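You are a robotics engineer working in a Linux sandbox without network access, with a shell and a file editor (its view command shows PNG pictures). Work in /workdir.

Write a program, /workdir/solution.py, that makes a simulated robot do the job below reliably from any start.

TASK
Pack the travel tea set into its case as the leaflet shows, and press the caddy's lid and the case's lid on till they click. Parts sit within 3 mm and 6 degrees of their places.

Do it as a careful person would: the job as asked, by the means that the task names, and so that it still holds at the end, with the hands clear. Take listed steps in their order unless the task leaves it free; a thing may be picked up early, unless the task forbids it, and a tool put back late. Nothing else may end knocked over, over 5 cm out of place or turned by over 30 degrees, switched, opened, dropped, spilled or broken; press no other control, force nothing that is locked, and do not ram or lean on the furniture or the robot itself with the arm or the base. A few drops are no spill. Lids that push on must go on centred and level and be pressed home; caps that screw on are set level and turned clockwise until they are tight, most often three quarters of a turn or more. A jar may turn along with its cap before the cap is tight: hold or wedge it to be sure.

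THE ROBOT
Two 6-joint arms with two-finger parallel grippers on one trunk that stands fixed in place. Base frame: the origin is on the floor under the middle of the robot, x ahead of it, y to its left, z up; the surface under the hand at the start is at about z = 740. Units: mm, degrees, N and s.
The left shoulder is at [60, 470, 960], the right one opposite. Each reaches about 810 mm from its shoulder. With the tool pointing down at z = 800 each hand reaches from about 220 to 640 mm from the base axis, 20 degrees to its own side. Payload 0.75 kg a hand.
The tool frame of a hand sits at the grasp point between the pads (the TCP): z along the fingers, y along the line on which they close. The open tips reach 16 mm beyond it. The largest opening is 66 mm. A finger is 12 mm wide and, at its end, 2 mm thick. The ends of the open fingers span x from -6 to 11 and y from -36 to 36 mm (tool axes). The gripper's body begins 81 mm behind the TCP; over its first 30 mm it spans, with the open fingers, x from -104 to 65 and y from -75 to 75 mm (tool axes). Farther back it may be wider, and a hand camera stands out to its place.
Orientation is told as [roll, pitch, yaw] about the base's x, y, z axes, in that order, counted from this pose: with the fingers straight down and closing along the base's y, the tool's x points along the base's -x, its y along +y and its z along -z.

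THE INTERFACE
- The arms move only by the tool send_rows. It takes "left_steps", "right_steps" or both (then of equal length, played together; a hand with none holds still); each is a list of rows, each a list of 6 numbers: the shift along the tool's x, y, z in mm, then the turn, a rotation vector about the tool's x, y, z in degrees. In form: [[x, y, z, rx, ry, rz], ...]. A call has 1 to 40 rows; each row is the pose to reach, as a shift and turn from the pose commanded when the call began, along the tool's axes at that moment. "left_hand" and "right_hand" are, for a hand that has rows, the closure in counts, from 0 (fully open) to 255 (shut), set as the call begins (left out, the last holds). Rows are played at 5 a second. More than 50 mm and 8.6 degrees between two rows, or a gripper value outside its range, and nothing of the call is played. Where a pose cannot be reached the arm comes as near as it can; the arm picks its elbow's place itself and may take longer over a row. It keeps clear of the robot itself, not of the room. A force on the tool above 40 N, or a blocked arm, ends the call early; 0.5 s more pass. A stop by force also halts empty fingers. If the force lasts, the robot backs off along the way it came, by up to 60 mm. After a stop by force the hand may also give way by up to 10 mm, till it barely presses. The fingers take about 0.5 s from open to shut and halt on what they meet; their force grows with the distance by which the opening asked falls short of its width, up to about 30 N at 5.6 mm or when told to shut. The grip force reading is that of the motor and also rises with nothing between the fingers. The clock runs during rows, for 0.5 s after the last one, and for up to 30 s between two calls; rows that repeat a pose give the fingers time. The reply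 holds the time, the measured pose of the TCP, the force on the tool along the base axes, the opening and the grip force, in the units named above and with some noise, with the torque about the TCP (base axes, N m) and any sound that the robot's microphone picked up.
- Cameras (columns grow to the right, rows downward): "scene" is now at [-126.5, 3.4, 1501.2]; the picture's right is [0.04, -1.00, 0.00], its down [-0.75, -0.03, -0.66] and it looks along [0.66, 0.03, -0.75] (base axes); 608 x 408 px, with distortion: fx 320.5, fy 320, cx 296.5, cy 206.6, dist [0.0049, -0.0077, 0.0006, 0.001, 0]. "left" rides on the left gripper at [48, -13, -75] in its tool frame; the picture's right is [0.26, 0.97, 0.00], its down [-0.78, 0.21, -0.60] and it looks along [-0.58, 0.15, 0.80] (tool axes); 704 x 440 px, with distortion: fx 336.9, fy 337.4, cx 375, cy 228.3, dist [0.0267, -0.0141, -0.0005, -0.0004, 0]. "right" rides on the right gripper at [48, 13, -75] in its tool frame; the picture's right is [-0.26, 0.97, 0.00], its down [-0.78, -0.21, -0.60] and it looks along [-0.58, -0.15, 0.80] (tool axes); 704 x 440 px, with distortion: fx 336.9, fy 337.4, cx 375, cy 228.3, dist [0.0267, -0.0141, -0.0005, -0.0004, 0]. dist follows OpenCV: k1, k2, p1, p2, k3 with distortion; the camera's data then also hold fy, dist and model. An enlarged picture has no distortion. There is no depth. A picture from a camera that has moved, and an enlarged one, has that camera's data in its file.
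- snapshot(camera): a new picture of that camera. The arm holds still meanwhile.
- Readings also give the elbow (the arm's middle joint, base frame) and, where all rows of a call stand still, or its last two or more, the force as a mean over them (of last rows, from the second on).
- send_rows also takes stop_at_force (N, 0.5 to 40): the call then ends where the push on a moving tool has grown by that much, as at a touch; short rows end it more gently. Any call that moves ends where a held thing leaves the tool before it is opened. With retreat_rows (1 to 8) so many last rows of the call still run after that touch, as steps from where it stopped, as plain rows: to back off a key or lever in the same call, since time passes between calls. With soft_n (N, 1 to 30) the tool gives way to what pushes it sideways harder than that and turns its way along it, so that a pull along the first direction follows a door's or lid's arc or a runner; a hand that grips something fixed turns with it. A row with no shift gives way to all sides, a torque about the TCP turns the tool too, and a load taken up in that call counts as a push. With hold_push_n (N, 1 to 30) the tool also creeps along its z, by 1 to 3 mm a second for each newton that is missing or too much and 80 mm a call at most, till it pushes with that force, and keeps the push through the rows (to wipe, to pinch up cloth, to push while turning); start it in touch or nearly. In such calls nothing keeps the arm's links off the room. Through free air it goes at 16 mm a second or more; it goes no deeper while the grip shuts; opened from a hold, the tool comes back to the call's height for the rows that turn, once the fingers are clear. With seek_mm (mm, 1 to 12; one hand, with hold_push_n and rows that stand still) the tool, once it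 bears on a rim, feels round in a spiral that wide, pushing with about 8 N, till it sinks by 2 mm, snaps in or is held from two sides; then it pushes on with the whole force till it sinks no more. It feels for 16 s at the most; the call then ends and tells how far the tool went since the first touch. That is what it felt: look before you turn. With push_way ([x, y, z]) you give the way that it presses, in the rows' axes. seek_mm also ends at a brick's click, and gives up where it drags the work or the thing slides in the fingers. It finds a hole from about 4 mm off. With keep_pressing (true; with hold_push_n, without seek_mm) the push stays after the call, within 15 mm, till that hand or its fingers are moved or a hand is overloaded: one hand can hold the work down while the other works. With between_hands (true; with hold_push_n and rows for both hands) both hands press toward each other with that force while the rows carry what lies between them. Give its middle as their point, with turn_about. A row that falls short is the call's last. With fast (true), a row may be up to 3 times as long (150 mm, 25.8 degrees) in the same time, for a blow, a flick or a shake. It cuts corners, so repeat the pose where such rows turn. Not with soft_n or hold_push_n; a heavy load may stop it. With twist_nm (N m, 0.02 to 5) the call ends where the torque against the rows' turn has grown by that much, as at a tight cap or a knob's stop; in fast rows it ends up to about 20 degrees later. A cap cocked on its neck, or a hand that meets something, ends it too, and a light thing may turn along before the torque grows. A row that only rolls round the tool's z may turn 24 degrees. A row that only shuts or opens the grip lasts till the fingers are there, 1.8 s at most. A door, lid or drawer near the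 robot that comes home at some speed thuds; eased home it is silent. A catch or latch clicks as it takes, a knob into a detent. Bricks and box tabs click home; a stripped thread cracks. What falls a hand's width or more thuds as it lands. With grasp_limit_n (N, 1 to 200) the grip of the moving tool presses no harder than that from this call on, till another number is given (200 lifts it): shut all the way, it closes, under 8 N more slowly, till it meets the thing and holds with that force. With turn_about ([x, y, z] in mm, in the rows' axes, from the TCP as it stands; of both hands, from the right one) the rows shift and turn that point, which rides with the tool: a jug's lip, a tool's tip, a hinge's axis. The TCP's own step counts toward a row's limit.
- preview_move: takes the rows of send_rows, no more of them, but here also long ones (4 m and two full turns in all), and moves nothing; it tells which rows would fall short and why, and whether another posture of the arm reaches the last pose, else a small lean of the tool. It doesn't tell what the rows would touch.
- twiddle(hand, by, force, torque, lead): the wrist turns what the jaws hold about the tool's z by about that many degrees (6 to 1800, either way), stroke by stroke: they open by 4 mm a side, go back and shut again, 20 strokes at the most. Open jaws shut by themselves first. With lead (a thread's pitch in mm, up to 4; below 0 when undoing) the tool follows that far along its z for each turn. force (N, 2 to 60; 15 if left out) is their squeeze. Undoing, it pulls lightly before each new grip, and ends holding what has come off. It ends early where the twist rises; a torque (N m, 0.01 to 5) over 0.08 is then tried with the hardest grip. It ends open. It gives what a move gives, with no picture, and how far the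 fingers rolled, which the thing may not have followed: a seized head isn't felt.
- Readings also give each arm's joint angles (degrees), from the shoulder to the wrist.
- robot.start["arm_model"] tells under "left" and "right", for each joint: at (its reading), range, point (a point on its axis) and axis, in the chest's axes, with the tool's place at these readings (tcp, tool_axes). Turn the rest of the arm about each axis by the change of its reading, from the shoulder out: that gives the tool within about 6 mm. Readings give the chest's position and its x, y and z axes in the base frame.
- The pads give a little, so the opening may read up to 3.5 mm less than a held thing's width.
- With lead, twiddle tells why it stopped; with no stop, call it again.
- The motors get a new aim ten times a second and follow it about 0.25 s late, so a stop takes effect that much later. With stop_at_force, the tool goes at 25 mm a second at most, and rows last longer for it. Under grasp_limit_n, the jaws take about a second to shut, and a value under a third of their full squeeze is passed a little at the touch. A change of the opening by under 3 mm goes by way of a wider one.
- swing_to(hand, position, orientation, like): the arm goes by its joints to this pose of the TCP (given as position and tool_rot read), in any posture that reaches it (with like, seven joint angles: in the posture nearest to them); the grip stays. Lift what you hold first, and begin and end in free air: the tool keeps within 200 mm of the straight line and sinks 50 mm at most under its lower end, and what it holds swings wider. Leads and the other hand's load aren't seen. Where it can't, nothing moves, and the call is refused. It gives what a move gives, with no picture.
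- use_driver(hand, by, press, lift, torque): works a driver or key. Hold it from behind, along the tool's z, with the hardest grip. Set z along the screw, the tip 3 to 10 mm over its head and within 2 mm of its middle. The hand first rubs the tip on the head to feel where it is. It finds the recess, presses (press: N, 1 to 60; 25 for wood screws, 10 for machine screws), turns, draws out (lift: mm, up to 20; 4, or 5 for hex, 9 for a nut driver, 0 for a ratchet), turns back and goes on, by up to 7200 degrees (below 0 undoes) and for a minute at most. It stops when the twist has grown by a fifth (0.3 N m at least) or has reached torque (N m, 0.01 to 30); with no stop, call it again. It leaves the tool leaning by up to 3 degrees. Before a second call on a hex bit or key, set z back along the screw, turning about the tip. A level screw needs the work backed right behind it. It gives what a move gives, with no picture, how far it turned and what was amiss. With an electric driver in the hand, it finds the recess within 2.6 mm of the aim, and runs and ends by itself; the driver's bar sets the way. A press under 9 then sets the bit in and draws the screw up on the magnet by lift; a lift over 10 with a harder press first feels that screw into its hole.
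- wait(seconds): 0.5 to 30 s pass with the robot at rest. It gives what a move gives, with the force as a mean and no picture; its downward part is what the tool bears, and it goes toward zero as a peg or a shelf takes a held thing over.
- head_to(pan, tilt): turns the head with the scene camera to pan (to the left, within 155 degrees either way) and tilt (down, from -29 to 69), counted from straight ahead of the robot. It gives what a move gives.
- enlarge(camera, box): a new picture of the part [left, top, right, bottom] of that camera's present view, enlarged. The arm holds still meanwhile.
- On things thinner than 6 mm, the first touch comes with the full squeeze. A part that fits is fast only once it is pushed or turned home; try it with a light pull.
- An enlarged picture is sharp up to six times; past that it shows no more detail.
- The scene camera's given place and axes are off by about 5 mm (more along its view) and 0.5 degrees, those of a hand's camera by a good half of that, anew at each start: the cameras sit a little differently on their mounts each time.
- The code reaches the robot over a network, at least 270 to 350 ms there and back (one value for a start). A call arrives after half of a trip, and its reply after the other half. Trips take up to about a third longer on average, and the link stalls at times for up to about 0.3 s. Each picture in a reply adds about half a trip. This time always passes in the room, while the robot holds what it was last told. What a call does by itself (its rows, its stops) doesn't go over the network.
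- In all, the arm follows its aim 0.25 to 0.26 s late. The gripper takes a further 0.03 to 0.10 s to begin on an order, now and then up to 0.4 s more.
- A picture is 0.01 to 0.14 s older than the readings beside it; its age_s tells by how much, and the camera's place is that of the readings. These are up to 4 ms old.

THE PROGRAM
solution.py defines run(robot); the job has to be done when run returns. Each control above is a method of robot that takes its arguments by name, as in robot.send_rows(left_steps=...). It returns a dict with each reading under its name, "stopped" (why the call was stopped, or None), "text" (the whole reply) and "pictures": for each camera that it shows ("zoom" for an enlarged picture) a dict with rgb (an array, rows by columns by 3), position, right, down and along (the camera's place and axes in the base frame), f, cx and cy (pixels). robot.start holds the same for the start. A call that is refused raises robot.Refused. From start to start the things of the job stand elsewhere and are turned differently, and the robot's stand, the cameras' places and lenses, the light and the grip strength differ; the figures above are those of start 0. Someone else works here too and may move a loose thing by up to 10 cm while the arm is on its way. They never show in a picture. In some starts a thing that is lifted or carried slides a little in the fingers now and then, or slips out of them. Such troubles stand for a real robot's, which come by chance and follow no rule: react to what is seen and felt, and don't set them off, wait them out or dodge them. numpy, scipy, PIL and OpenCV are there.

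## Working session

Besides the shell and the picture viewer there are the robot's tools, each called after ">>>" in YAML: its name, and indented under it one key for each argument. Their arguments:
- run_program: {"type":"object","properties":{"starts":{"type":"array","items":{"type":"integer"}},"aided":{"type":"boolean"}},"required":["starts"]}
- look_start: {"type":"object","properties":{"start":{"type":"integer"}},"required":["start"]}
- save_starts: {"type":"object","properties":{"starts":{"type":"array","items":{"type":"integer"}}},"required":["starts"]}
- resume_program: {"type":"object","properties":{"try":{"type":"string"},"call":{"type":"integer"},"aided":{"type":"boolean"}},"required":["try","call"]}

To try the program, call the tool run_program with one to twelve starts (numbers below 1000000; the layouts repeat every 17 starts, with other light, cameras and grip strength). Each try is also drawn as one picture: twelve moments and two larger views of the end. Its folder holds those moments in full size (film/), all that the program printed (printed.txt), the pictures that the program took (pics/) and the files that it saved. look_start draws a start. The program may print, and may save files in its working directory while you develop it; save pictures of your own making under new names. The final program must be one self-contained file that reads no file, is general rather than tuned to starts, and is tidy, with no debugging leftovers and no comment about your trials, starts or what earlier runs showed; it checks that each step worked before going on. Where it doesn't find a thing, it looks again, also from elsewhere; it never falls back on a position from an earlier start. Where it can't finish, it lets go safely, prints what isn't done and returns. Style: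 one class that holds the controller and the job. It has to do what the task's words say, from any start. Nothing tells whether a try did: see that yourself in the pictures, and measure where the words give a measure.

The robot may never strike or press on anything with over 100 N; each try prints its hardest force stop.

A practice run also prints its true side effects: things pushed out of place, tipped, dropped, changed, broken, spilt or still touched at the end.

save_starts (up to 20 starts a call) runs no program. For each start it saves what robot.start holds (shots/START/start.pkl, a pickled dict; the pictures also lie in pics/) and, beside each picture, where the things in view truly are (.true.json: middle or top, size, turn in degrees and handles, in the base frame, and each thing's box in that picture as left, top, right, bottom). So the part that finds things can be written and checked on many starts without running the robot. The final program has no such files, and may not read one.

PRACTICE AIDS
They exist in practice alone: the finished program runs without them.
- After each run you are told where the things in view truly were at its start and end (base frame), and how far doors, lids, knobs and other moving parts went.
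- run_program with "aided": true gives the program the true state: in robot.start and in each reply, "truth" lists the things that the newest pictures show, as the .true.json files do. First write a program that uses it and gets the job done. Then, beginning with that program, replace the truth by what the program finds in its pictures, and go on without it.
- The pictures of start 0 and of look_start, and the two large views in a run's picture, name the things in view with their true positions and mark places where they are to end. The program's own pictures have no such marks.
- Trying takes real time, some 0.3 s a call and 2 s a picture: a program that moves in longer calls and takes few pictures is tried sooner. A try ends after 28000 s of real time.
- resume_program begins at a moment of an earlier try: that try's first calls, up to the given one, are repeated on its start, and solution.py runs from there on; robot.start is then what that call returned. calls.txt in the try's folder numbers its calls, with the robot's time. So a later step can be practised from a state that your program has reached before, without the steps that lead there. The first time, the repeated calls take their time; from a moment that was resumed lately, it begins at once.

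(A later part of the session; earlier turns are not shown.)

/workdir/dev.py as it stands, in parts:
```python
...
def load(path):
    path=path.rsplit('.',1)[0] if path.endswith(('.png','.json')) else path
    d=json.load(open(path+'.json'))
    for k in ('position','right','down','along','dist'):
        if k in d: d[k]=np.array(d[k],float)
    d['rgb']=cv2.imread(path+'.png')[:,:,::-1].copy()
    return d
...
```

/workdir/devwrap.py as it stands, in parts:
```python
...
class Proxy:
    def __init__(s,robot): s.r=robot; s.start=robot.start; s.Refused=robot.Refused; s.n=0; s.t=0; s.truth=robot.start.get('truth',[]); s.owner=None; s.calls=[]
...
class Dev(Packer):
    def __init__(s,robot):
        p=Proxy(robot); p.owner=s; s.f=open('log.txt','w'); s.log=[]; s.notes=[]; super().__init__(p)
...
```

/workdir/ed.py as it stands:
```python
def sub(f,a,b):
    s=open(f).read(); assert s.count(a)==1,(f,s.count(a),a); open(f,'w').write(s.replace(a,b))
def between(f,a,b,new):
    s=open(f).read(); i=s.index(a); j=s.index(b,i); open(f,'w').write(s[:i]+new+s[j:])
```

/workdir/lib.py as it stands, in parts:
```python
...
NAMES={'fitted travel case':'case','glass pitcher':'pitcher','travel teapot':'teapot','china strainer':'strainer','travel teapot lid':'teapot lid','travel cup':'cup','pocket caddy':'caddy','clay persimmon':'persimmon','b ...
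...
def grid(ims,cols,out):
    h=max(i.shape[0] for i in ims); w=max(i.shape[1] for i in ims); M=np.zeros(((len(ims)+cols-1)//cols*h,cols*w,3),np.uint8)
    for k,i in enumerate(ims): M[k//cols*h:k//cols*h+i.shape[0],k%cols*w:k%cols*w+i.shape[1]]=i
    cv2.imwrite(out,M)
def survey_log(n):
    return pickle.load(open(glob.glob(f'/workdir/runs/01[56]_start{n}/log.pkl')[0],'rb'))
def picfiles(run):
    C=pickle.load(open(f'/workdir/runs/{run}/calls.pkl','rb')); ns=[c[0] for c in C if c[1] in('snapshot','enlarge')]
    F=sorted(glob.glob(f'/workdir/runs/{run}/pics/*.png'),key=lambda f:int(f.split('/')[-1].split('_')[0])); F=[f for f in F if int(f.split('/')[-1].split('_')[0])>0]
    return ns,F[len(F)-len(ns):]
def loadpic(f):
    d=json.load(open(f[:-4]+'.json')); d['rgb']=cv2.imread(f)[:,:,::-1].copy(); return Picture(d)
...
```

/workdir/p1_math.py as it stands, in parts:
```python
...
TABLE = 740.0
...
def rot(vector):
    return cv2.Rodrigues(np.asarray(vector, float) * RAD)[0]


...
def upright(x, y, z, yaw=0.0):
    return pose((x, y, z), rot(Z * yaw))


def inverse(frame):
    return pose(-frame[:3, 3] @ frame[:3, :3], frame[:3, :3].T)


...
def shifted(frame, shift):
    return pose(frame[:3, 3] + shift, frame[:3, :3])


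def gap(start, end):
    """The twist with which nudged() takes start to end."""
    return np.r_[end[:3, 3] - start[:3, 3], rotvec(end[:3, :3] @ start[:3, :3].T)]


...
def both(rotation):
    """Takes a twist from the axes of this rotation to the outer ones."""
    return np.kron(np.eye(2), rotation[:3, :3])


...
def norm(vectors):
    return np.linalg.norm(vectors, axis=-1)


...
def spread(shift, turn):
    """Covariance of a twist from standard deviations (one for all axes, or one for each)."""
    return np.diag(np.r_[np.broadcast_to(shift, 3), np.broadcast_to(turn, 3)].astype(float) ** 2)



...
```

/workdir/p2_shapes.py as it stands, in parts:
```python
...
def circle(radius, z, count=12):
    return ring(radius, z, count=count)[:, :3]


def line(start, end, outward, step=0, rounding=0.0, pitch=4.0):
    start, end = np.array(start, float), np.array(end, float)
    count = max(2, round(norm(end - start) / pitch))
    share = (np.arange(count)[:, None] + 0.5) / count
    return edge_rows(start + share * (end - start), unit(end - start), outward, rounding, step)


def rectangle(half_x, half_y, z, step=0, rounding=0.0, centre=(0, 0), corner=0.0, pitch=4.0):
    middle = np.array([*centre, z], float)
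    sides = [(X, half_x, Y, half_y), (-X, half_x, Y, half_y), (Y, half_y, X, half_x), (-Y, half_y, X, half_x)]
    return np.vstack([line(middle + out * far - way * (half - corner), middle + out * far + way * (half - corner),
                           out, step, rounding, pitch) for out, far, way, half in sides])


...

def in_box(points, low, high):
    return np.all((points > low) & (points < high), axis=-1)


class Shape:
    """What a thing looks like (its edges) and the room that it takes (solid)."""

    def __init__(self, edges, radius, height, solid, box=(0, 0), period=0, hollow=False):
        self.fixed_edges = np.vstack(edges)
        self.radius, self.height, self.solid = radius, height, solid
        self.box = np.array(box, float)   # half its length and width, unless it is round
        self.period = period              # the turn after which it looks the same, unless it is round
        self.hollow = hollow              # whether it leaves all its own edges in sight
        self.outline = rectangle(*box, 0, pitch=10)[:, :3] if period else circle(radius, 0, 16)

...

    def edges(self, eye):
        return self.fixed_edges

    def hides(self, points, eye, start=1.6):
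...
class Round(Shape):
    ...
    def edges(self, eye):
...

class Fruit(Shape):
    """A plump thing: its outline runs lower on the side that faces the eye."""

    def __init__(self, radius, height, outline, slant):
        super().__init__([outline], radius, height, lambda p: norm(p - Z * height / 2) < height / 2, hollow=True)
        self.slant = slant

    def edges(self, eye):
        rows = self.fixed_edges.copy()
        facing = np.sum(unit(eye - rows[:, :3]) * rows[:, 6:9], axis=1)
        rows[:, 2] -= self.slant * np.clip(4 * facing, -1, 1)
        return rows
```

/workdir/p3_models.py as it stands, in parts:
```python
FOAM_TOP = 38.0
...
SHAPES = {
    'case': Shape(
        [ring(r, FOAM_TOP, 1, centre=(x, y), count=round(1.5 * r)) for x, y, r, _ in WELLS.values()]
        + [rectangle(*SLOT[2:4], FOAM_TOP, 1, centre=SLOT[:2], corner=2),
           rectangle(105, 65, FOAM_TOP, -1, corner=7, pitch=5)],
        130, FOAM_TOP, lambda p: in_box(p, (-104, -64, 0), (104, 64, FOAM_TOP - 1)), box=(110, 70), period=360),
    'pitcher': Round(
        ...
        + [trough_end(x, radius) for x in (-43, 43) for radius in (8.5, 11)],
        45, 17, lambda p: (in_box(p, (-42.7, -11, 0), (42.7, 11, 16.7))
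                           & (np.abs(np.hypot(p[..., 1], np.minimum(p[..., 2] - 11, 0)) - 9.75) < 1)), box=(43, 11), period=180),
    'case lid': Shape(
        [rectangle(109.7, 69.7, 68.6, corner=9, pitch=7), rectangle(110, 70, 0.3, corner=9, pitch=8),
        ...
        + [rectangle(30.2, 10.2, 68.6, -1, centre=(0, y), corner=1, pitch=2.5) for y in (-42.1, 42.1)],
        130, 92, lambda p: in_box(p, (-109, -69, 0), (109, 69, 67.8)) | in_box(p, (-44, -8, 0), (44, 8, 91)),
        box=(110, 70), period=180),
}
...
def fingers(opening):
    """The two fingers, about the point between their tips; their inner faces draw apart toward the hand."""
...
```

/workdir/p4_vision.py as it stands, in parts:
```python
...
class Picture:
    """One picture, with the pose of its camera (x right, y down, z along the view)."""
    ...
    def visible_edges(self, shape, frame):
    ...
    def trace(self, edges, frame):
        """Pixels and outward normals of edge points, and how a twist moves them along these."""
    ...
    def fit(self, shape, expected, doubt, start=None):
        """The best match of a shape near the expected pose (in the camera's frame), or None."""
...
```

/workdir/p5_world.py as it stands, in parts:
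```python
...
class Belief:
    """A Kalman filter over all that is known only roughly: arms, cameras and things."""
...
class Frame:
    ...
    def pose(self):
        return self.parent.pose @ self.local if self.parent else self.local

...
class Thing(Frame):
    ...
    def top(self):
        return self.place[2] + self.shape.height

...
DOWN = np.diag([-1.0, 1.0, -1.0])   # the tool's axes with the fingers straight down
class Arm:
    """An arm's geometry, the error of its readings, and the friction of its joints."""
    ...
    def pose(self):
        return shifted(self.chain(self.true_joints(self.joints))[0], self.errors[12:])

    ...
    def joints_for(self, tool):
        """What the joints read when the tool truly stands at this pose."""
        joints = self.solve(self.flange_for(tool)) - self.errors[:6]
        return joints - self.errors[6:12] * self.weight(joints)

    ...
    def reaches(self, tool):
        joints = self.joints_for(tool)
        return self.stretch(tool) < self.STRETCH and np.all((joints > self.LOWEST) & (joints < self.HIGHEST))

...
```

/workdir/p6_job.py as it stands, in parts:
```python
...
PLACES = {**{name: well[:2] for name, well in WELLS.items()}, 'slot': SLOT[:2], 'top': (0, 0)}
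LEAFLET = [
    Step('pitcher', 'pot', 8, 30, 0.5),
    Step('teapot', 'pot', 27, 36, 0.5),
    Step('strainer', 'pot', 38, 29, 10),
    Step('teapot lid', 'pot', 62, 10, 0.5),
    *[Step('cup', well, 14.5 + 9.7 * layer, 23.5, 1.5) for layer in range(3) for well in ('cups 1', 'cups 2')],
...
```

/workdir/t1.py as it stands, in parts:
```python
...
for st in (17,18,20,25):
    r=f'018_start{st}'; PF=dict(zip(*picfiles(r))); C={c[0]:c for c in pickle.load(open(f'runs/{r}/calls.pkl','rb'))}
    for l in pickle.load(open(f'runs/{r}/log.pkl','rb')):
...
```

View /workdir/v/a.png

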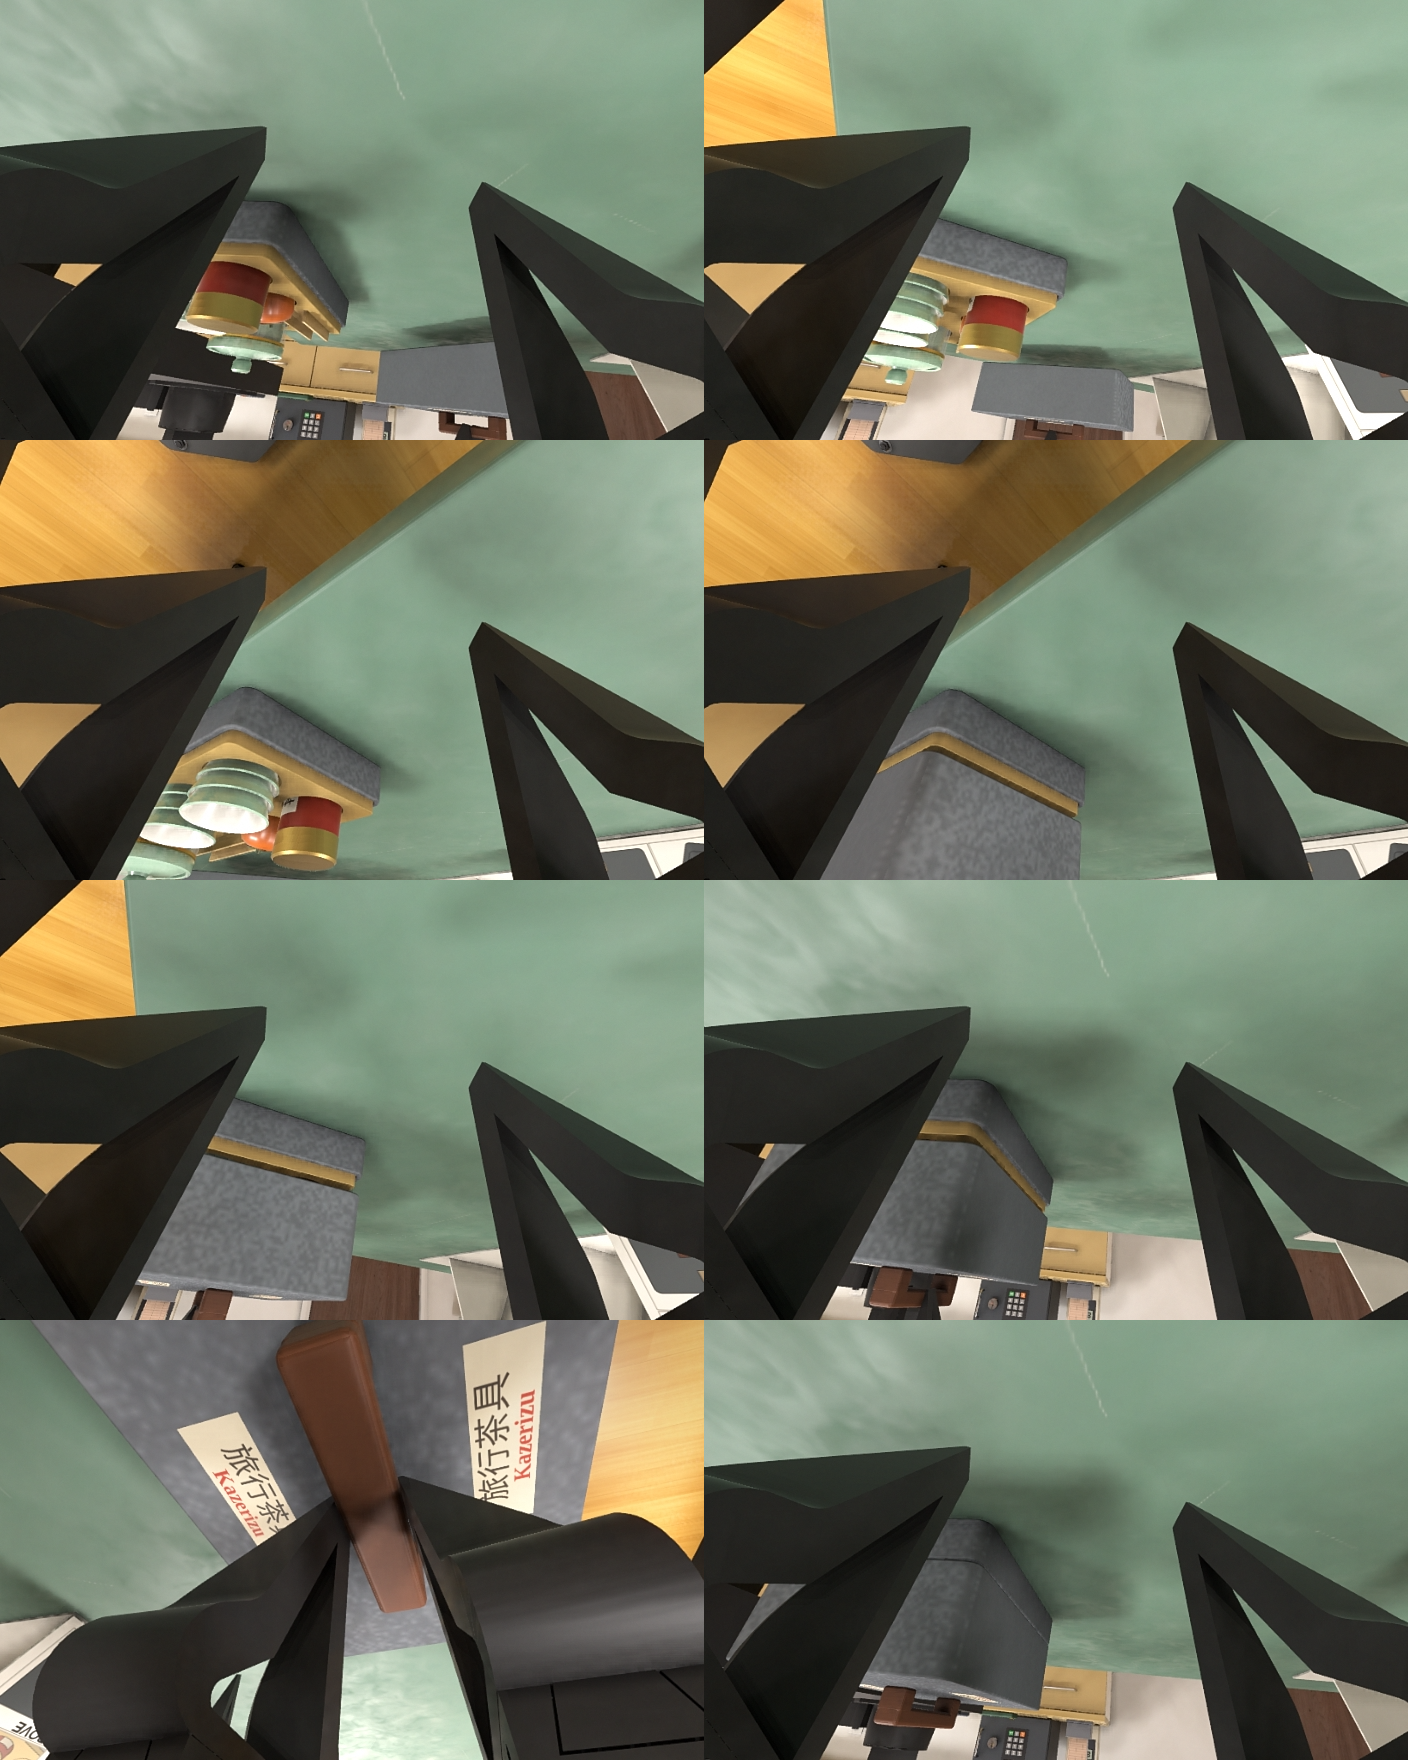

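```bash
cd /workdir && for s in 17 18 20 25; do echo == $s; grep -n -B2 -i "setback\|STOPPED\|HEARD" runs/018_start$s/log.txt | cut -c1-170 | grep -v "^--" | grep -v "case is not" | head -24; done; cat slides.py
```

```text
== 17
123-[320 505s]     see cup 0.73/90 [2.4 2.1 0. ] t0/0
124-[322 508s]     see cup 0.67/90 [ 2.1 2.2 -0. ] t0/0
125:[329 518s] setback: the fingers did not get down round the cup
184-[470 729s]   seated [-1.3  0.2  0.4  0.1 -0.2 90. ] 0.45899283549024467
185-[474 739s]     see caddy lid 0.63/183 [ 1.6 1.3 -0.2] t0/0
186:[479 748s]   HEARD snap
229-[556 865s]     see case lid 0.61/147 [-0.4 -0.5 -1. ] t1/1
230-[558 871s]     see case none
260-[610 956s]     see case lid 0.63/148 [-0.1 -0.7 -1.4] t1/1
261-[612 962s]     see case none
263-[614 968s]     see case lid 0.63/148 [-0.3 -0.6 -1. ] t0/1
264:[615 970s] setback: the case lid slipped out of the fingers
265:[616 971s]   STOPPED stopped in row 1 (right hand): the held thing left the tool; the commanded pose is now the measured one
266:[616 971s] setback: stopped in row 1 (right hand): the held thing left the tool; the commanded pose is now the measured one
280-[640 1002s]    width 17.4
281-[642 1003s]     see case lid 0.63/154 [-1.1 -0.3 -1.1] t0/0
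282:[643 1006s]   STOPPED stopped in row 8 (right hand): the held thing left the tool; the commanded pose is now the measured one
283:[643 1006s] setback: the case lid slipped out of the fingers
== 18
172-[413 657s]   seated [  0.8  -0.6   0.4  -0.4   0.2 -90. ] 0.4323455018391677
173-[415 661s]     see caddy lid 0.60/182 [ 2.8 -4.3 1. ] t0/0
174:[423 674s]   HEARD snap
217-[502 801s]     see case lid 0.58/161 [-1.3 -6.5 -0.7] t1/1
218-[504 805s]     see case none
240-[538 852s]     see case lid 0.60/155 [-0.5 -7.2 -0.7] t1/1
241-[540 856s]     see case none
263-[572 899s]     see case lid 0.60/159 [-1.8 -7.2 -0.4] t1/1
264-[574 903s]     see case none
282-[592 922s]   grasp case lid [ 583. -202.] right lean 5 cost 4
283-[594 930s]     see case lid 0.14/224 [59.5 9.5 -0.2] t0/0
284:[594 930s] setback: the case lid is not where it was
303-[620 963s]     see case lid 0.59/162 [-2.3 -6.7 -0.1] t0/0
304-[622 967s]     see case none
== 20
21-[63 116s]     see case 0.80/350 [ 1.4 -6.2 0.1] t0/0
22-[65 118s]     see case 0.78/322 [ 1.6 -6. -0. ] t0/0
23:[74 132s] setback: the fingers did not get down round the case
43-[132 221s]     see teapot 0.56/192 [-3.1 -4.1 -0.2] t0/0
44-[134 223s]     see teapot 0.52/141 [-3.5 -4.2 -0.3] t0/0
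45:[141 234s] setback: the fingers did not get down round the teapot
175-[461 710s]   seated [ -1.1   0.3   0.    0.5   0.4 105. ] 0.4624699195807684
176-[465 720s]     see caddy lid 0.59/182 [-0.1 -3.1 1. ] t0/0
177:[469 728s]   HEARD snap
220-[543 841s]     see case lid 0.62/158 [-3.2 -6.3 0. ] t3/2
221-[545 845s]     see case none
251-[602 924s]     see case lid 0.63/159 [-4.3 -6.4 0.5] t1/1
252-[604 927s]     see case none
275-[635 968s]     see case lid 0.62/151 [-3.9 -6.6 -0.1] t1/1
276-[637 971s]     see case none
303-[683 1051s]   TRUE scoop [-0.7 -0.  -0.5] tilt 0
304-[683 1051s]   TRUE caddy lid [ 0.5 -0.3 -1. ] tilt 0
329-[719 1116s]   TRUE scoop [-0.7 -0.  -0.5] tilt 0
330-[719 1116s]   TRUE caddy lid [ 0.5 -0.3 -1. ] tilt 0
== 25
165-[394 646s]   seated [  -0.9   -0.    -0.1   -0.5    0.5 -135. ] 0.6508982584962281
166-[396 650s]     see caddy lid 0.60/182 [-3.1 -1.1 1.9] t1/0
167:[402 661s]   HEARD snap
210-[468 769s]     see case lid 0.62/129 [-4.4 -0.6 -0.1] t1/1
211-[470 775s]     see case none
233-[499 817s]     see case lid 0.63/129 [-4.9 -0.3 -0.1] t2/2
234-[501 823s]     see case none
256-[530 866s]     see case lid 0.62/129 [-5.2 -0.4 0.1] t1/1
257-[532 872s]     see case none
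279-[565 920s]     see case lid 0.63/131 [-5.7 -0.6 0.1] t1/1
280-[567 926s]     see case none
302-[601 977s]     see case lid 0.60/135 [-6.2 -1.4 -0.3] t1/1
303-[603 983s]     see case none
from lib import *
import sys
for run in sys.argv[1:]:
    C=pickle.load(open(f'runs/{run}/calls.pkl','rb')); held={c[0]:[a[1] for a in c[4] if a[1]] for c in C}; L=pickle.load(open(f'runs/{run}/log.pkl','rb')); last=None; out=[]; n=0
    for l in L:
        if l['kind'] not in held.get(l['n'],[]): continue
        if l['fit'] is None: out.append(f"{l['n']} {l['kind']} none"); continue
        if last and last['kind']==l['kind'] and all(held.get(k) for k in range(last['n'],l['n'])):
            sh=SHAPES[l['kind']]; d=norm(apply(l['fit'],Z*sh.height/2)-apply(last['fit'],Z*sh.height/2)); a=np.arccos(min(1,l['fit'][:3,2]@last['fit'][:3,2]))/RAD; n+=1
            if (d>1.5 or a>3 or l['score']<.4) and d<60: out.append(f"{l['n']} {l['kind']} {d:.1f}mm {a:.0f}deg s{last['score']:.2f}>{l['score']:.2f}")
        last=l
    print(run,n,out)
```

```bash
cd /workdir && cat > t2.py <<'E'
from lib import *
import sys
for r in sys.argv[1:]:
    C=pickle.load(open(f'runs/{r}/calls.pkl','rb')); last={}; held=set()
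    print(r)
    for n,name,k,rep,arms in C:
        for a in arms:
            if a[1]: held.add(a[1])
        for t in rep.get('truth',[]) if name in('snapshot','enlarge') else []:
            kind=NAMES.get(t['name'])
            if not kind or kind=='cup': continue
            if kind in last and norm(np.subtract(t['centre'],last[kind][1]))>5 and kind not in held: print('  moved',kind,last[kind],n,rep.get('time'),t['centre'])
            last[kind]=(n,t['centre'])
E
python3 t2.py 018_start17 018_start18 018_start20 018_start25; python3 -c "
import pickle
C=pickle.load(open('/workdir/runs/018_start17/calls.pkl','rb'))
for c in C:
    if c[3].get('stopped'): print(c[0],c[1],[len(v) if isinstance(v,list) else v for v in c[2].values()],c[3]['stopped'],c[3]['left_position'],c[3]['right_position'],c[3]['left_gripper_width'],c[3]['right_gripper_width'])
print(C[100][3]['text'])
"
```

```text
018_start17
018_start18
018_start20
018_start25
616 send_rows [13] stopped in row 1 (right hand): the held thing left the tool; the commanded pose is now the measured one [340.0, 450.1, 1064.8] [592.9, -301.6, 848.1] 66.2 0.0
643 send_rows [22] stopped in row 8 (right hand): the held thing left the tool; the commanded pose is now the measured one [339.7, 450.3, 1064.4] [555.9, -258.0, 943.3] 66.2 0.0Traceback (most recent call last):
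  File "<string>", line 6, in <module>
    print(C[100][3]['text'])
          ~~~~~~~~~^^^^^^^^
KeyError: 'text'
```

```bash
cd /workdir && cat > t2.py <<'E'
from lib import *
import sys
def st(n): 
    return json.load(open(glob.glob(f'shots/{n%17}/pics/*scene.true.json')[0]))
def things(T): 
    T=T if isinstance(T,list) else T.get('things',T)
    return [t for t in T if t['name'] in NAMES]
for n in range(17,34):
    A=things(st(n)); B=things(survey_log(n)['truth'])
    print(n,[(NAMES[b['name']],round(min(norm(np.subtract(a['centre'],b['centre'])) for a in A if a['name']==b['name']))) for b in B if any(a['name']==b['name'] for a in A) and min(norm(np.subtract(a['centre'],b['centre'])) for a in A if a['name']==b['name'])>4],end='; ')
for r in ['018_start17','018_start18','018_start20','018_start25']:
    C=pickle.load(open(f'runs/{r}/calls.pkl','rb')); A=things(st(int(r[-2:]))); seen=set()
    first=min(c[0] for c in C if any(a[1] for a in c[4]))
    for n,name,k,rep,arms in C:
        if n<first and name in('snapshot','enlarge'):
            for b in things(rep.get('truth',[])):
                d=min([norm(np.subtract(a['centre'],b['centre'])) for a in A if a['name']==b['name']] or [0])
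                if d>4 and (b['name'],round(d)) not in seen: seen.add((b['name'],round(d))); print('\n',r,n,b['name'],round(d),end='')
    print('\n',r,[(c[0],k) for c in C for k in c[3] if 'reach' in k])
E
python3 t2.py; grep -h -i "reach" runs/02[01]*/calls.txt | head -3; python3 -c "
import pickle,glob
for f in sorted(glob.glob('/workdir/runs/02[01]*/calls.pkl')):
  for c in pickle.load(open(f,'rb')):
    for k in c[3]:
        if 'reach' in k: print(f,c[0],k,c[3][k])
"
```

```text
17 []; 18 []; 19 []; 20 []; 21 []; 22 []; 23 []; 24 []; 25 []; 26 []; 27 []; 28 []; 29 []; 30 []; 31 []; 32 []; 33 []; 
 018_start17 []

 018_start18 []

 018_start20 []

 018_start25 []
/workdir/runs/021_start18/calls.pkl 501 left hand out of reach, approached as far as the arm can row 6 (row 6: the arm would meet the robot's body; short by 13.0 mm and 3.0 degrees)
```

```bash
cd /workdir && cp -r . /tmp/bak_ctx5 2>/dev/null --no-target-directory -u --reflink=auto >/dev/null 2>&1 & cd /workdir && mkdir -p bak4 && cp p[0-9]_*.py devwrap.py bak4/ && python3 - <<'E'
from ed import *
sub('p2_shapes.py','''def in_box(points, low, high):
    return np.all((points > low) & (points < high), axis=-1)
''','''def corners(half_x, half_y, low, high, radius):
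    """The outline of a block's upright, rounded corners."""
    return np.vstack([line((x * (half_x - radius), y * (half_y - radius), low), (x * (half_x - radius), y * (half_y - radius), high),
                           (x, y, 0), 0, radius, pitch=1.5) for x, y in product((-1, 1), repeat=2)])


def in_block(points, half_x, half_y, top, corner=0.0):
    beyond = np.maximum(np.abs(points[..., :2]) - [half_x - corner, half_y - corner], 0)
    return (norm(beyond) <= corner) & (points[..., 2] > 0) & (points[..., 2] < top)
''')
sub('p2_shapes.py','''    def __init__(self, edges, radius, height, solid, box=(0, 0), period=0, hollow=False):
        self.fixed_edges = np.vstack(edges)
''','''    def __init__(self, edges, radius, height, solid, box=(0, 0), period=0, hollow=False, side_edges=()):
        self.fixed_edges = np.vstack(edges)
        self.side_edges = side_edges      # those that show well only from low down
''')
sub('p2_shapes.py','''    def edges(self, eye):
        return self.fixed_edges
''','''    def edges(self, eye):
        return np.vstack([self.fixed_edges, *self.side_edges]) if eye[2] < 0.6 * norm(eye[:2]) else self.fixed_edges
''')
sub('p3_models.py','''        130, FOAM_TOP, lambda p: in_box(p, (-104, -64, 0), (104, 64, FOAM_TOP - 1)), box=(110, 70), period=360),''',
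'''        130, FOAM_TOP, lambda p: in_block(p, 104, 64, FOAM_TOP - 1) | in_block(p, 109, 69, 29, 9), box=(110, 70), period=360,
        side_edges=[rectangle(106.5, 66.5, 30, -1, corner=8), rectangle(109.7, 69.7, 0.3, corner=10, pitch=8), corners(110, 70, 4, 27, 9.5)]),''')
sub('p3_models.py','''(in_box(p, (-42.7, -11, 0), (42.7, 11, 16.7))
                           & (np.abs(np.hypot(p[..., 1], np.minimum(p[..., 2] - 11, 0)) - 9.75) < 1)), box=(43, 11), period=180),''',
'''in_block(p, 42.7, 11, 16.7) & (np.abs(np.hypot(p[..., 1], np.minimum(p[..., 2] - 11, 0)) - 9.75) < 1),
        box=(43, 11), period=180),''')
sub('p3_models.py','''        130, 92, lambda p: in_box(p, (-109, -69, 0), (109, 69, 67.8)) | in_box(p, (-44, -8, 0), (44, 8, 91)),
        box=(110, 70), period=180),''','''        130, 92, lambda p: in_block(p, 109, 69, 67.8, 9) | in_block(p, 44, 8, 91), box=(110, 70), period=180,
        side_edges=[corners(110, 70, 4, 64, 9.5)]),''')
E
cat > t3.py <<'E'
from lib import *
S=pickle.load(open('runs/022_start18/shots.pkl','rb')); PF=dict(zip(*picfiles('022_start18'))); ims=[]
for s in S:
    P=loadpic(PF[s['n']]); back=inverse(s['cam']); items=[]; F={}
    base=[(fingers(s['opening']),back@s['tool'])]
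    cont=[(SHAPES[x.kind],back@s['case']@upright(*PLACES[x.place],x.foot)) for x in LEAFLET[:-1]]
    for kind,key,other in (('case','case',[(SHAPES['case lid'],back@s['lid'])]+cont),('case lid','lid',[(SHAPES['case'],back@s['case'])])):
        if s['tag']=='empty' and key=='lid': continue
        P.screens=base+other; D=both(back)@spread(2,.7)@both(back).T
        f=P.fit(SHAPES[kind],back@s[key],D)
        if f:
            F[key]=s['cam']@f.frame; C=both(s['cam'])@np.linalg.inv(f.information+np.linalg.inv(D))@both(s['cam']).T
            print(s['n'],s['tag'],kind,f'{f.score:.2f}/{f.seen}',gap(s[key],F[key]),np.sqrt(np.diag(C)))
            items.append((SHAPES[kind],f.frame,(0,0,255) if key=='case' else (255,0,0),P.screens))
    if len(F)==2: print('      rel',gap(F['case'],F['lid'])-[0,0,30,0,0,0],' believed',gap(s['case'],s['lid'])-[0,0,30,0,0,0])
    if s['n'] in(504,517,519,521,534,543):
        im=cv2.resize(P.rgb[:,:,::-1],None,fx=2,fy=2,interpolation=cv2.INTER_CUBIC)
        for sh,fr,col,sc in items:
            P.screens=sc
            for u,v in P.trace(P.visible_edges(sh,fr),fr)[0]: cv2.circle(im,(int(((u+.5)*2-.5)*8),int(((v+.5)*2-.5)*8)),9,col,-1,cv2.LINE_AA,3)
        ims.append(im[360:,250:850])
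grid(ims,3,'v/a.png')
E
python3 t3.py; rm -rf /tmp/bak_ctx5
```

```text
500 empty case 0.65/210 [-0.38  0.94 -2.19  0.25  0.15  0.46] [0.49 1.4  0.58 0.13 0.34 0.16]
502 empty case 0.63/133 [-0.01  1.   -1.29  0.09  0.28  0.43] [0.43 1.01 0.34 0.14 0.22 0.26]
504 empty case 0.55/173 [ 0.51  0.81 -1.37  0.    0.34  0.15] [0.94 0.7  0.53 0.24 0.21 0.34]
507 high case 0.52/177 [ 0.7   0.67 -1.47  0.07  0.28  0.19] [0.94 0.71 0.54 0.25 0.21 0.35]
517 hover case 0.56/112 [ 0.14  0.91 -0.47 -0.06  0.36  0.22] [1.11 0.83 1.19 0.5  0.26 0.38]
517 hover case lid 0.41/76 [ 0.3  -0.46  0.4   0.07  0.02 -0.19] [1.18 0.85 1.07 0.55 0.32 0.43]
      rel [-0.4  -2.13 13.47  0.02 -0.27 -0.42]  believed [-0.56 -0.76 12.6  -0.11  0.07 -0.01]
519 hover case 0.61/79 [-0.52  1.5  -0.61 -0.    0.25  0.22] [1.04 1.47 1.18 0.55 0.33 0.6 ]
519 hover case lid 0.60/203 [ 0.41 -1.19 -1.08 -0.03  0.03 -0.36] [0.26 1.16 0.12 0.1  0.11 0.39]
      rel [ 0.36 -3.4  12.04 -0.12 -0.14 -0.59]  believed [-0.57 -0.71 12.51 -0.09  0.08 -0.01]
521 hover case 0.53/160 [-0.06  1.59 -1.81  0.28 -0.27  0.32] [0.55 1.61 0.84 0.17 0.47 0.17]
521 hover case lid 0.65/272 [-0.1   0.9  -1.08  0.6  -0.69  0.37] [0.3  0.83 0.08 0.08 0.09 0.1 ]
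      rel [-0.62 -1.41 13.23  0.24 -0.35  0.03]  believed [-0.58 -0.72 12.51 -0.08  0.08 -0.02]
530 down case 0.58/130 [ 0.06  1.41 -2.2   0.21 -0.19  0.4 ] [0.56 1.62 0.87 0.18 0.48 0.17]
530 down case lid 0.62/270 [ 0.07 -0.31 -1.5   0.45 -0.62  0.35] [0.29 0.78 0.08 0.08 0.1  0.1 ]
      rel [-0.13  0.24  9.46  0.69 -0.6   0.02]  believed [-0.14  1.96  8.76  0.46 -0.17  0.07]
532 down case 0.61/116 [ 0.    1.56 -2.33  0.26 -0.13  0.42] [0.57 1.62 0.89 0.18 0.5  0.18]
532 down case lid 0.65/266 [ 0.7   1.03 -1.97  0.55 -1.48  0.32] [0.34 0.89 0.09 0.08 0.11 0.12]
      rel [ 1.7   2.6   7.46  0.98 -1.67  0.03]  believed [ 1.    3.13  7.11  0.68 -0.32  0.13]
534 down case 0.52/105 [ 0.4   0.63 -1.48 -0.03 -0.08  0.06] [0.56 1.59 0.92 0.25 0.52 0.18]
534 down case lid 0.64/264 [-0.41  1.93 -1.74 -1.14  1.02  0.3 ] [0.41 1.16 0.1  0.1  0.11 0.11]
      rel [ 0.4   5.6   1.94 -0.21  0.71  0.33]  believed [ 1.21  4.31  2.19  0.9  -0.39  0.1 ]
539 pressed case 0.55/57 [ 0.37  0.5  -2.02  0.4   0.18  0.09] [0.67 1.71 1.   0.33 0.65 0.23]
539 pressed case lid 0.63/256 [-0.67  0.73  0.14  0.32  0.36  0.14] [0.38 0.99 0.1  0.11 0.12 0.11]
      rel [-1.21  1.52  0.21  0.    0.37  0.59]  believed [-0.17  1.29 -1.94  0.08  0.19  0.54]
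543 end case 0.56/57 [ 0.25  0.52 -1.9   0.34  0.16  0.07] [0.67 1.71 1.   0.33 0.65 0.23]
543 end case lid 0.66/254 [-0.83  0.76  0.16  0.29  0.34  0.15] [0.38 0.99 0.1  0.11 0.12 0.11]
      rel [-1.26  1.53  0.12  0.03  0.36  0.61]  believed [-0.17  1.29 -1.94  0.08  0.19  0.54]rm: cannot remove '/tmp/bak_ctx5/runs': Directory not empty
```

View /workdir/v/a.png

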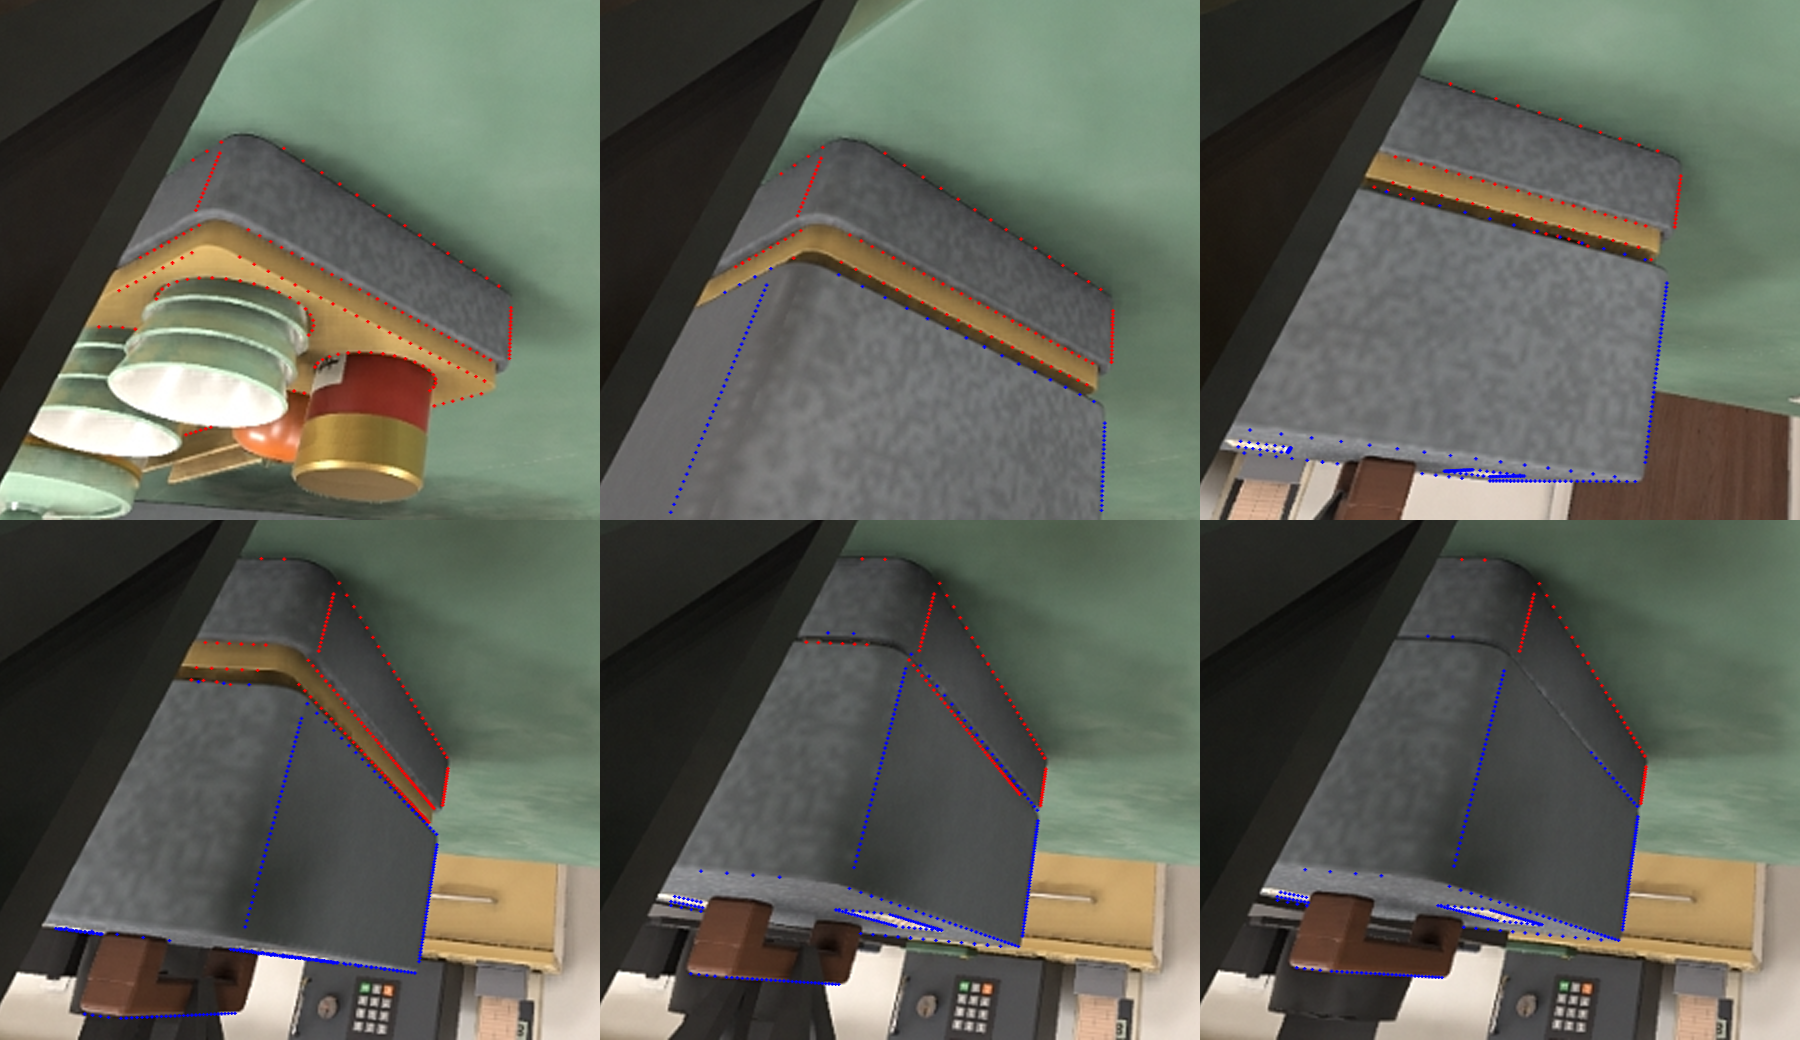

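```bash
cd /workdir && rm -rf /tmp/bak_ctx5; cp bak4/p2_shapes.py bak4/p3_models.py . && python3 - <<'E'
from ed import *
sub('p2_shapes.py','''def in_box(points, low, high):
    return np.all((points > low) & (points < high), axis=-1)
''','''def in_block(points, half_x, half_y, top, corner=0.0):
    beyond = np.maximum(np.abs(points[..., :2]) - [half_x - corner, half_y - corner], 0)
    return (norm(beyond) <= corner) & (points[..., 2] > 0) & (points[..., 2] < top)
''')
sub('p2_shapes.py','''class Fruit(Shape):''','''class Shell(Shape):
    """One half of the case. Seen from low down, its sides tell more than its top."""
    CORNER = 9.5

    def __init__(self, top_edges, side_edges, wall, height, solid, period):
        super().__init__(top_edges, 130, height, solid, (110, 70), period)
        self.side_edges, self.wall = side_edges, wall

    def edges(self, eye):
        if eye[2] > 0.6 * norm(eye[:2]):
            return self.fixed_edges
        rows = list(self.side_edges)
        for way in product((-1, 1), repeat=2):
            if np.sum(eye[:2] * way > self.box) == 1:
                spot = (self.box - self.CORNER) * way
                rows.append(line((*spot, 4), (*spot, self.wall - 4), (*way, 0), 0, self.CORNER, pitch=self.wall / 25))
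        return np.vstack(rows)


class Fruit(Shape):''')
sub('p3_models.py',"""    'case': Shape(""","""    'case': Shell(""")
sub('p3_models.py','''        130, FOAM_TOP, lambda p: in_box(p, (-104, -64, 0), (104, 64, FOAM_TOP - 1)), box=(110, 70), period=360),''',
'''        [rectangle(106.5, 66.5, 30, -1, corner=8, pitch=5), rectangle(109.7, 69.7, 0.3, corner=10, pitch=8)],
        30, FOAM_TOP, lambda p: in_block(p, 104, 64, FOAM_TOP - 1) | in_block(p, 109, 69, 29, 9), period=360),''')
sub('p3_models.py','''(in_box(p, (-42.7, -11, 0), (42.7, 11, 16.7))
                           & (np.abs(np.hypot(p[..., 1], np.minimum(p[..., 2] - 11, 0)) - 9.75) < 1)), box=(43, 11), period=180),''',
'''in_block(p, 42.7, 11, 16.7) & (np.abs(np.hypot(p[..., 1], np.minimum(p[..., 2] - 11, 0)) - 9.75) < 1),
        box=(43, 11), period=180),''')
sub('p3_models.py',"""    'case lid': Shape(""","""    'case lid': Shell(""")
sub('p3_models.py','''        130, 92, lambda p: in_box(p, (-109, -69, 0), (109, 69, 67.8)) | in_box(p, (-44, -8, 0), (44, 8, 91)),
        box=(110, 70), period=180),''','''        [rectangle(109.7, 69.7, 0.3, corner=10, pitch=5), rectangle(109.7, 69.7, 68.6, corner=10, pitch=12)],
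        68, 92, lambda p: in_block(p, 109, 69, 67.8, 9) | in_block(p, 44, 8, 91), period=180),''')
E
python3 t3.py | grep -v "^5.*case " ; cat > t4.py <<'E'
from lib import *
start=pickle.load(open('shots/0/start.pkl','rb')); B=Belief(); arm=Arm(B,'left',start); P=Picture(start['pictures']['left'])
res=[]
for az,far,lean,z,off in product((-130,-120,-110,-90,-75,-65),(230,260,290),(15,25,35,45),(40,70),(-12,-6,0)):
  worst=[]
  for cx,cy,yaw in((365,10,90),(345,30,100),(385,-10,80)):
    case=upright(cx,cy,TABLE,yaw); lid=shifted(case,Z*43); d=rot(Z*az)@X
    tool=pose([cx-d[0]*far,cy-d[1]*far,TABLE+z],rot(Z*(az+off))@rot(-Y*lean)@DOWN)
    if not arm.reaches(tool) or tool[0,3]<250: break
    cam=tool@arm.camera.local; back=inverse(cam); C=0
    for k,w,o,ow in(('case',case,'case lid',lid),('case lid',lid,'case',case)):
        P.screens=[(fingers(66),back@tool),(SHAPES[o],back@ow)]; e=P.visible_edges(SHAPES[k],back@w)
        if len(e)<12: C=C+np.eye(6)*99; continue
        J=P.trace(e,back@w)[2]@both(cam).T; C=C+np.linalg.inv(J.T@J*.4+np.linalg.inv(spread((2,2,2),(.3,.3,.5))))
    s=np.sqrt(np.diag(C)); worst.append((np.hypot(np.hypot(s[0],s[1]),s[5]*1.9),s,arm.joints_for(tool).round()))
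  else: w=max(worst,key=lambda w:w[0]); res.append((w[0],az,far,lean,z,off,w[1],w[2]))
for az in (-130,-120,-110,-90,-75,-65):
    for r in sorted([r for r in res if r[1]==az],key=lambda r:r[0])[:3]: print(f'{r[0]:.2f}',*r[1:])
E
python3 t4.py
```

```text
      rel [-0.52 -1.93 13.46  0.01 -0.29 -0.32]  believed [-0.56 -0.76 12.6  -0.11  0.07 -0.01]
      rel [ 1.3  -2.46 12.74  0.34 -0.02 -0.61]  believed [-0.57 -0.71 12.51 -0.09  0.08 -0.01]
      rel [ 0.18 -1.66 13.26  0.12 -0.34 -0.52]  believed [-0.58 -0.72 12.51 -0.08  0.08 -0.02]
      rel [ 0.79  0.95  9.68  0.61 -0.51 -0.5 ]  believed [-0.14  1.96  8.76  0.46 -0.17  0.07]
      rel [ 1.67  2.32  9.17  0.39 -0.13 -0.54]  believed [ 1.    3.13  7.11  0.68 -0.32  0.13]
      rel [ 0.79  3.66  0.96 -0.07  0.21 -0.05]  believed [ 1.21  4.31  2.19  0.9  -0.39  0.1 ]
      rel [-1.44 -0.27 -0.7  -0.28 -0.12  0.66]  believed [-0.17  1.29 -1.94  0.08  0.19  0.54]
      rel [-1.34 -0.03 -0.77 -0.22 -0.11  0.63]  believed [-0.17  1.29 -1.94  0.08  0.19  0.54]
1.06 -130 260 15 70 -6 [0.67 0.58 0.58 0.22 0.27 0.3 ] [  23.   44.   68.   14.   74. -118.]
1.07 -130 260 15 70 -12 [0.69 0.6  0.62 0.22 0.27 0.29] [  24.   52.   54.   13.   82. -121.]
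1.23 -130 290 15 70 -6 [0.8  0.71 0.63 0.23 0.28 0.32] [  21.   53.   51.   14.   82. -118.]
0.90 -120 230 15 70 -12 [0.52 0.57 0.59 0.23 0.25 0.25] [  25.   35.   86.   16.   65. -115.]
1.00 -120 230 25 40 -12 [0.57 0.58 0.46 0.21 0.24 0.31] [  21.   41.   83.   25.   67. -123.]
1.05 -120 260 15 70 -6 [0.6  0.68 0.61 0.24 0.25 0.28] [  21.   35.   86.   16.   64. -113.]
1.19 -110 260 35 70 -12 [0.56 0.88 0.53 0.22 0.25 0.3 ] [  12.   33.   96.   35.   69. -128.]
1.29 -110 290 25 70 -12 [0.59 0.98 0.58 0.23 0.25 0.31] [  12.   30.   97.   26.   64. -124.]
1.29 -110 230 25 70 -12 [0.78 0.64 0.69 0.31 0.29 0.42] [  23.   38.   83.   27.   66. -112.]
1.37 -90 230 25 70 -6 [0.74 0.65 0.66 0.3  0.28 0.5 ] [  24.   17.  121.   38.   40. -101.]
1.43 -90 230 15 70 -6 [0.77 0.72 0.76 0.33 0.3  0.51] [ 29.  13. 124.  22.  39. -84.]
1.51 -90 260 25 70 -6 [0.8  0.8  0.67 0.31 0.29 0.53] [  20.   15.  124.   38.   41. -106.]
1.29 -75 230 15 70 0 [0.76 0.6  0.77 0.35 0.3  0.45] [ 38.   5. 137.  19.  28. -53.]
1.31 -75 230 25 70 0 [0.76 0.64 0.67 0.3  0.28 0.46] [ 33.   3. 143.  49.  22. -86.]
1.33 -75 230 15 70 -6 [0.77 0.59 0.76 0.35 0.3  0.48] [ 37.   5. 136.  21.  29. -61.]
```

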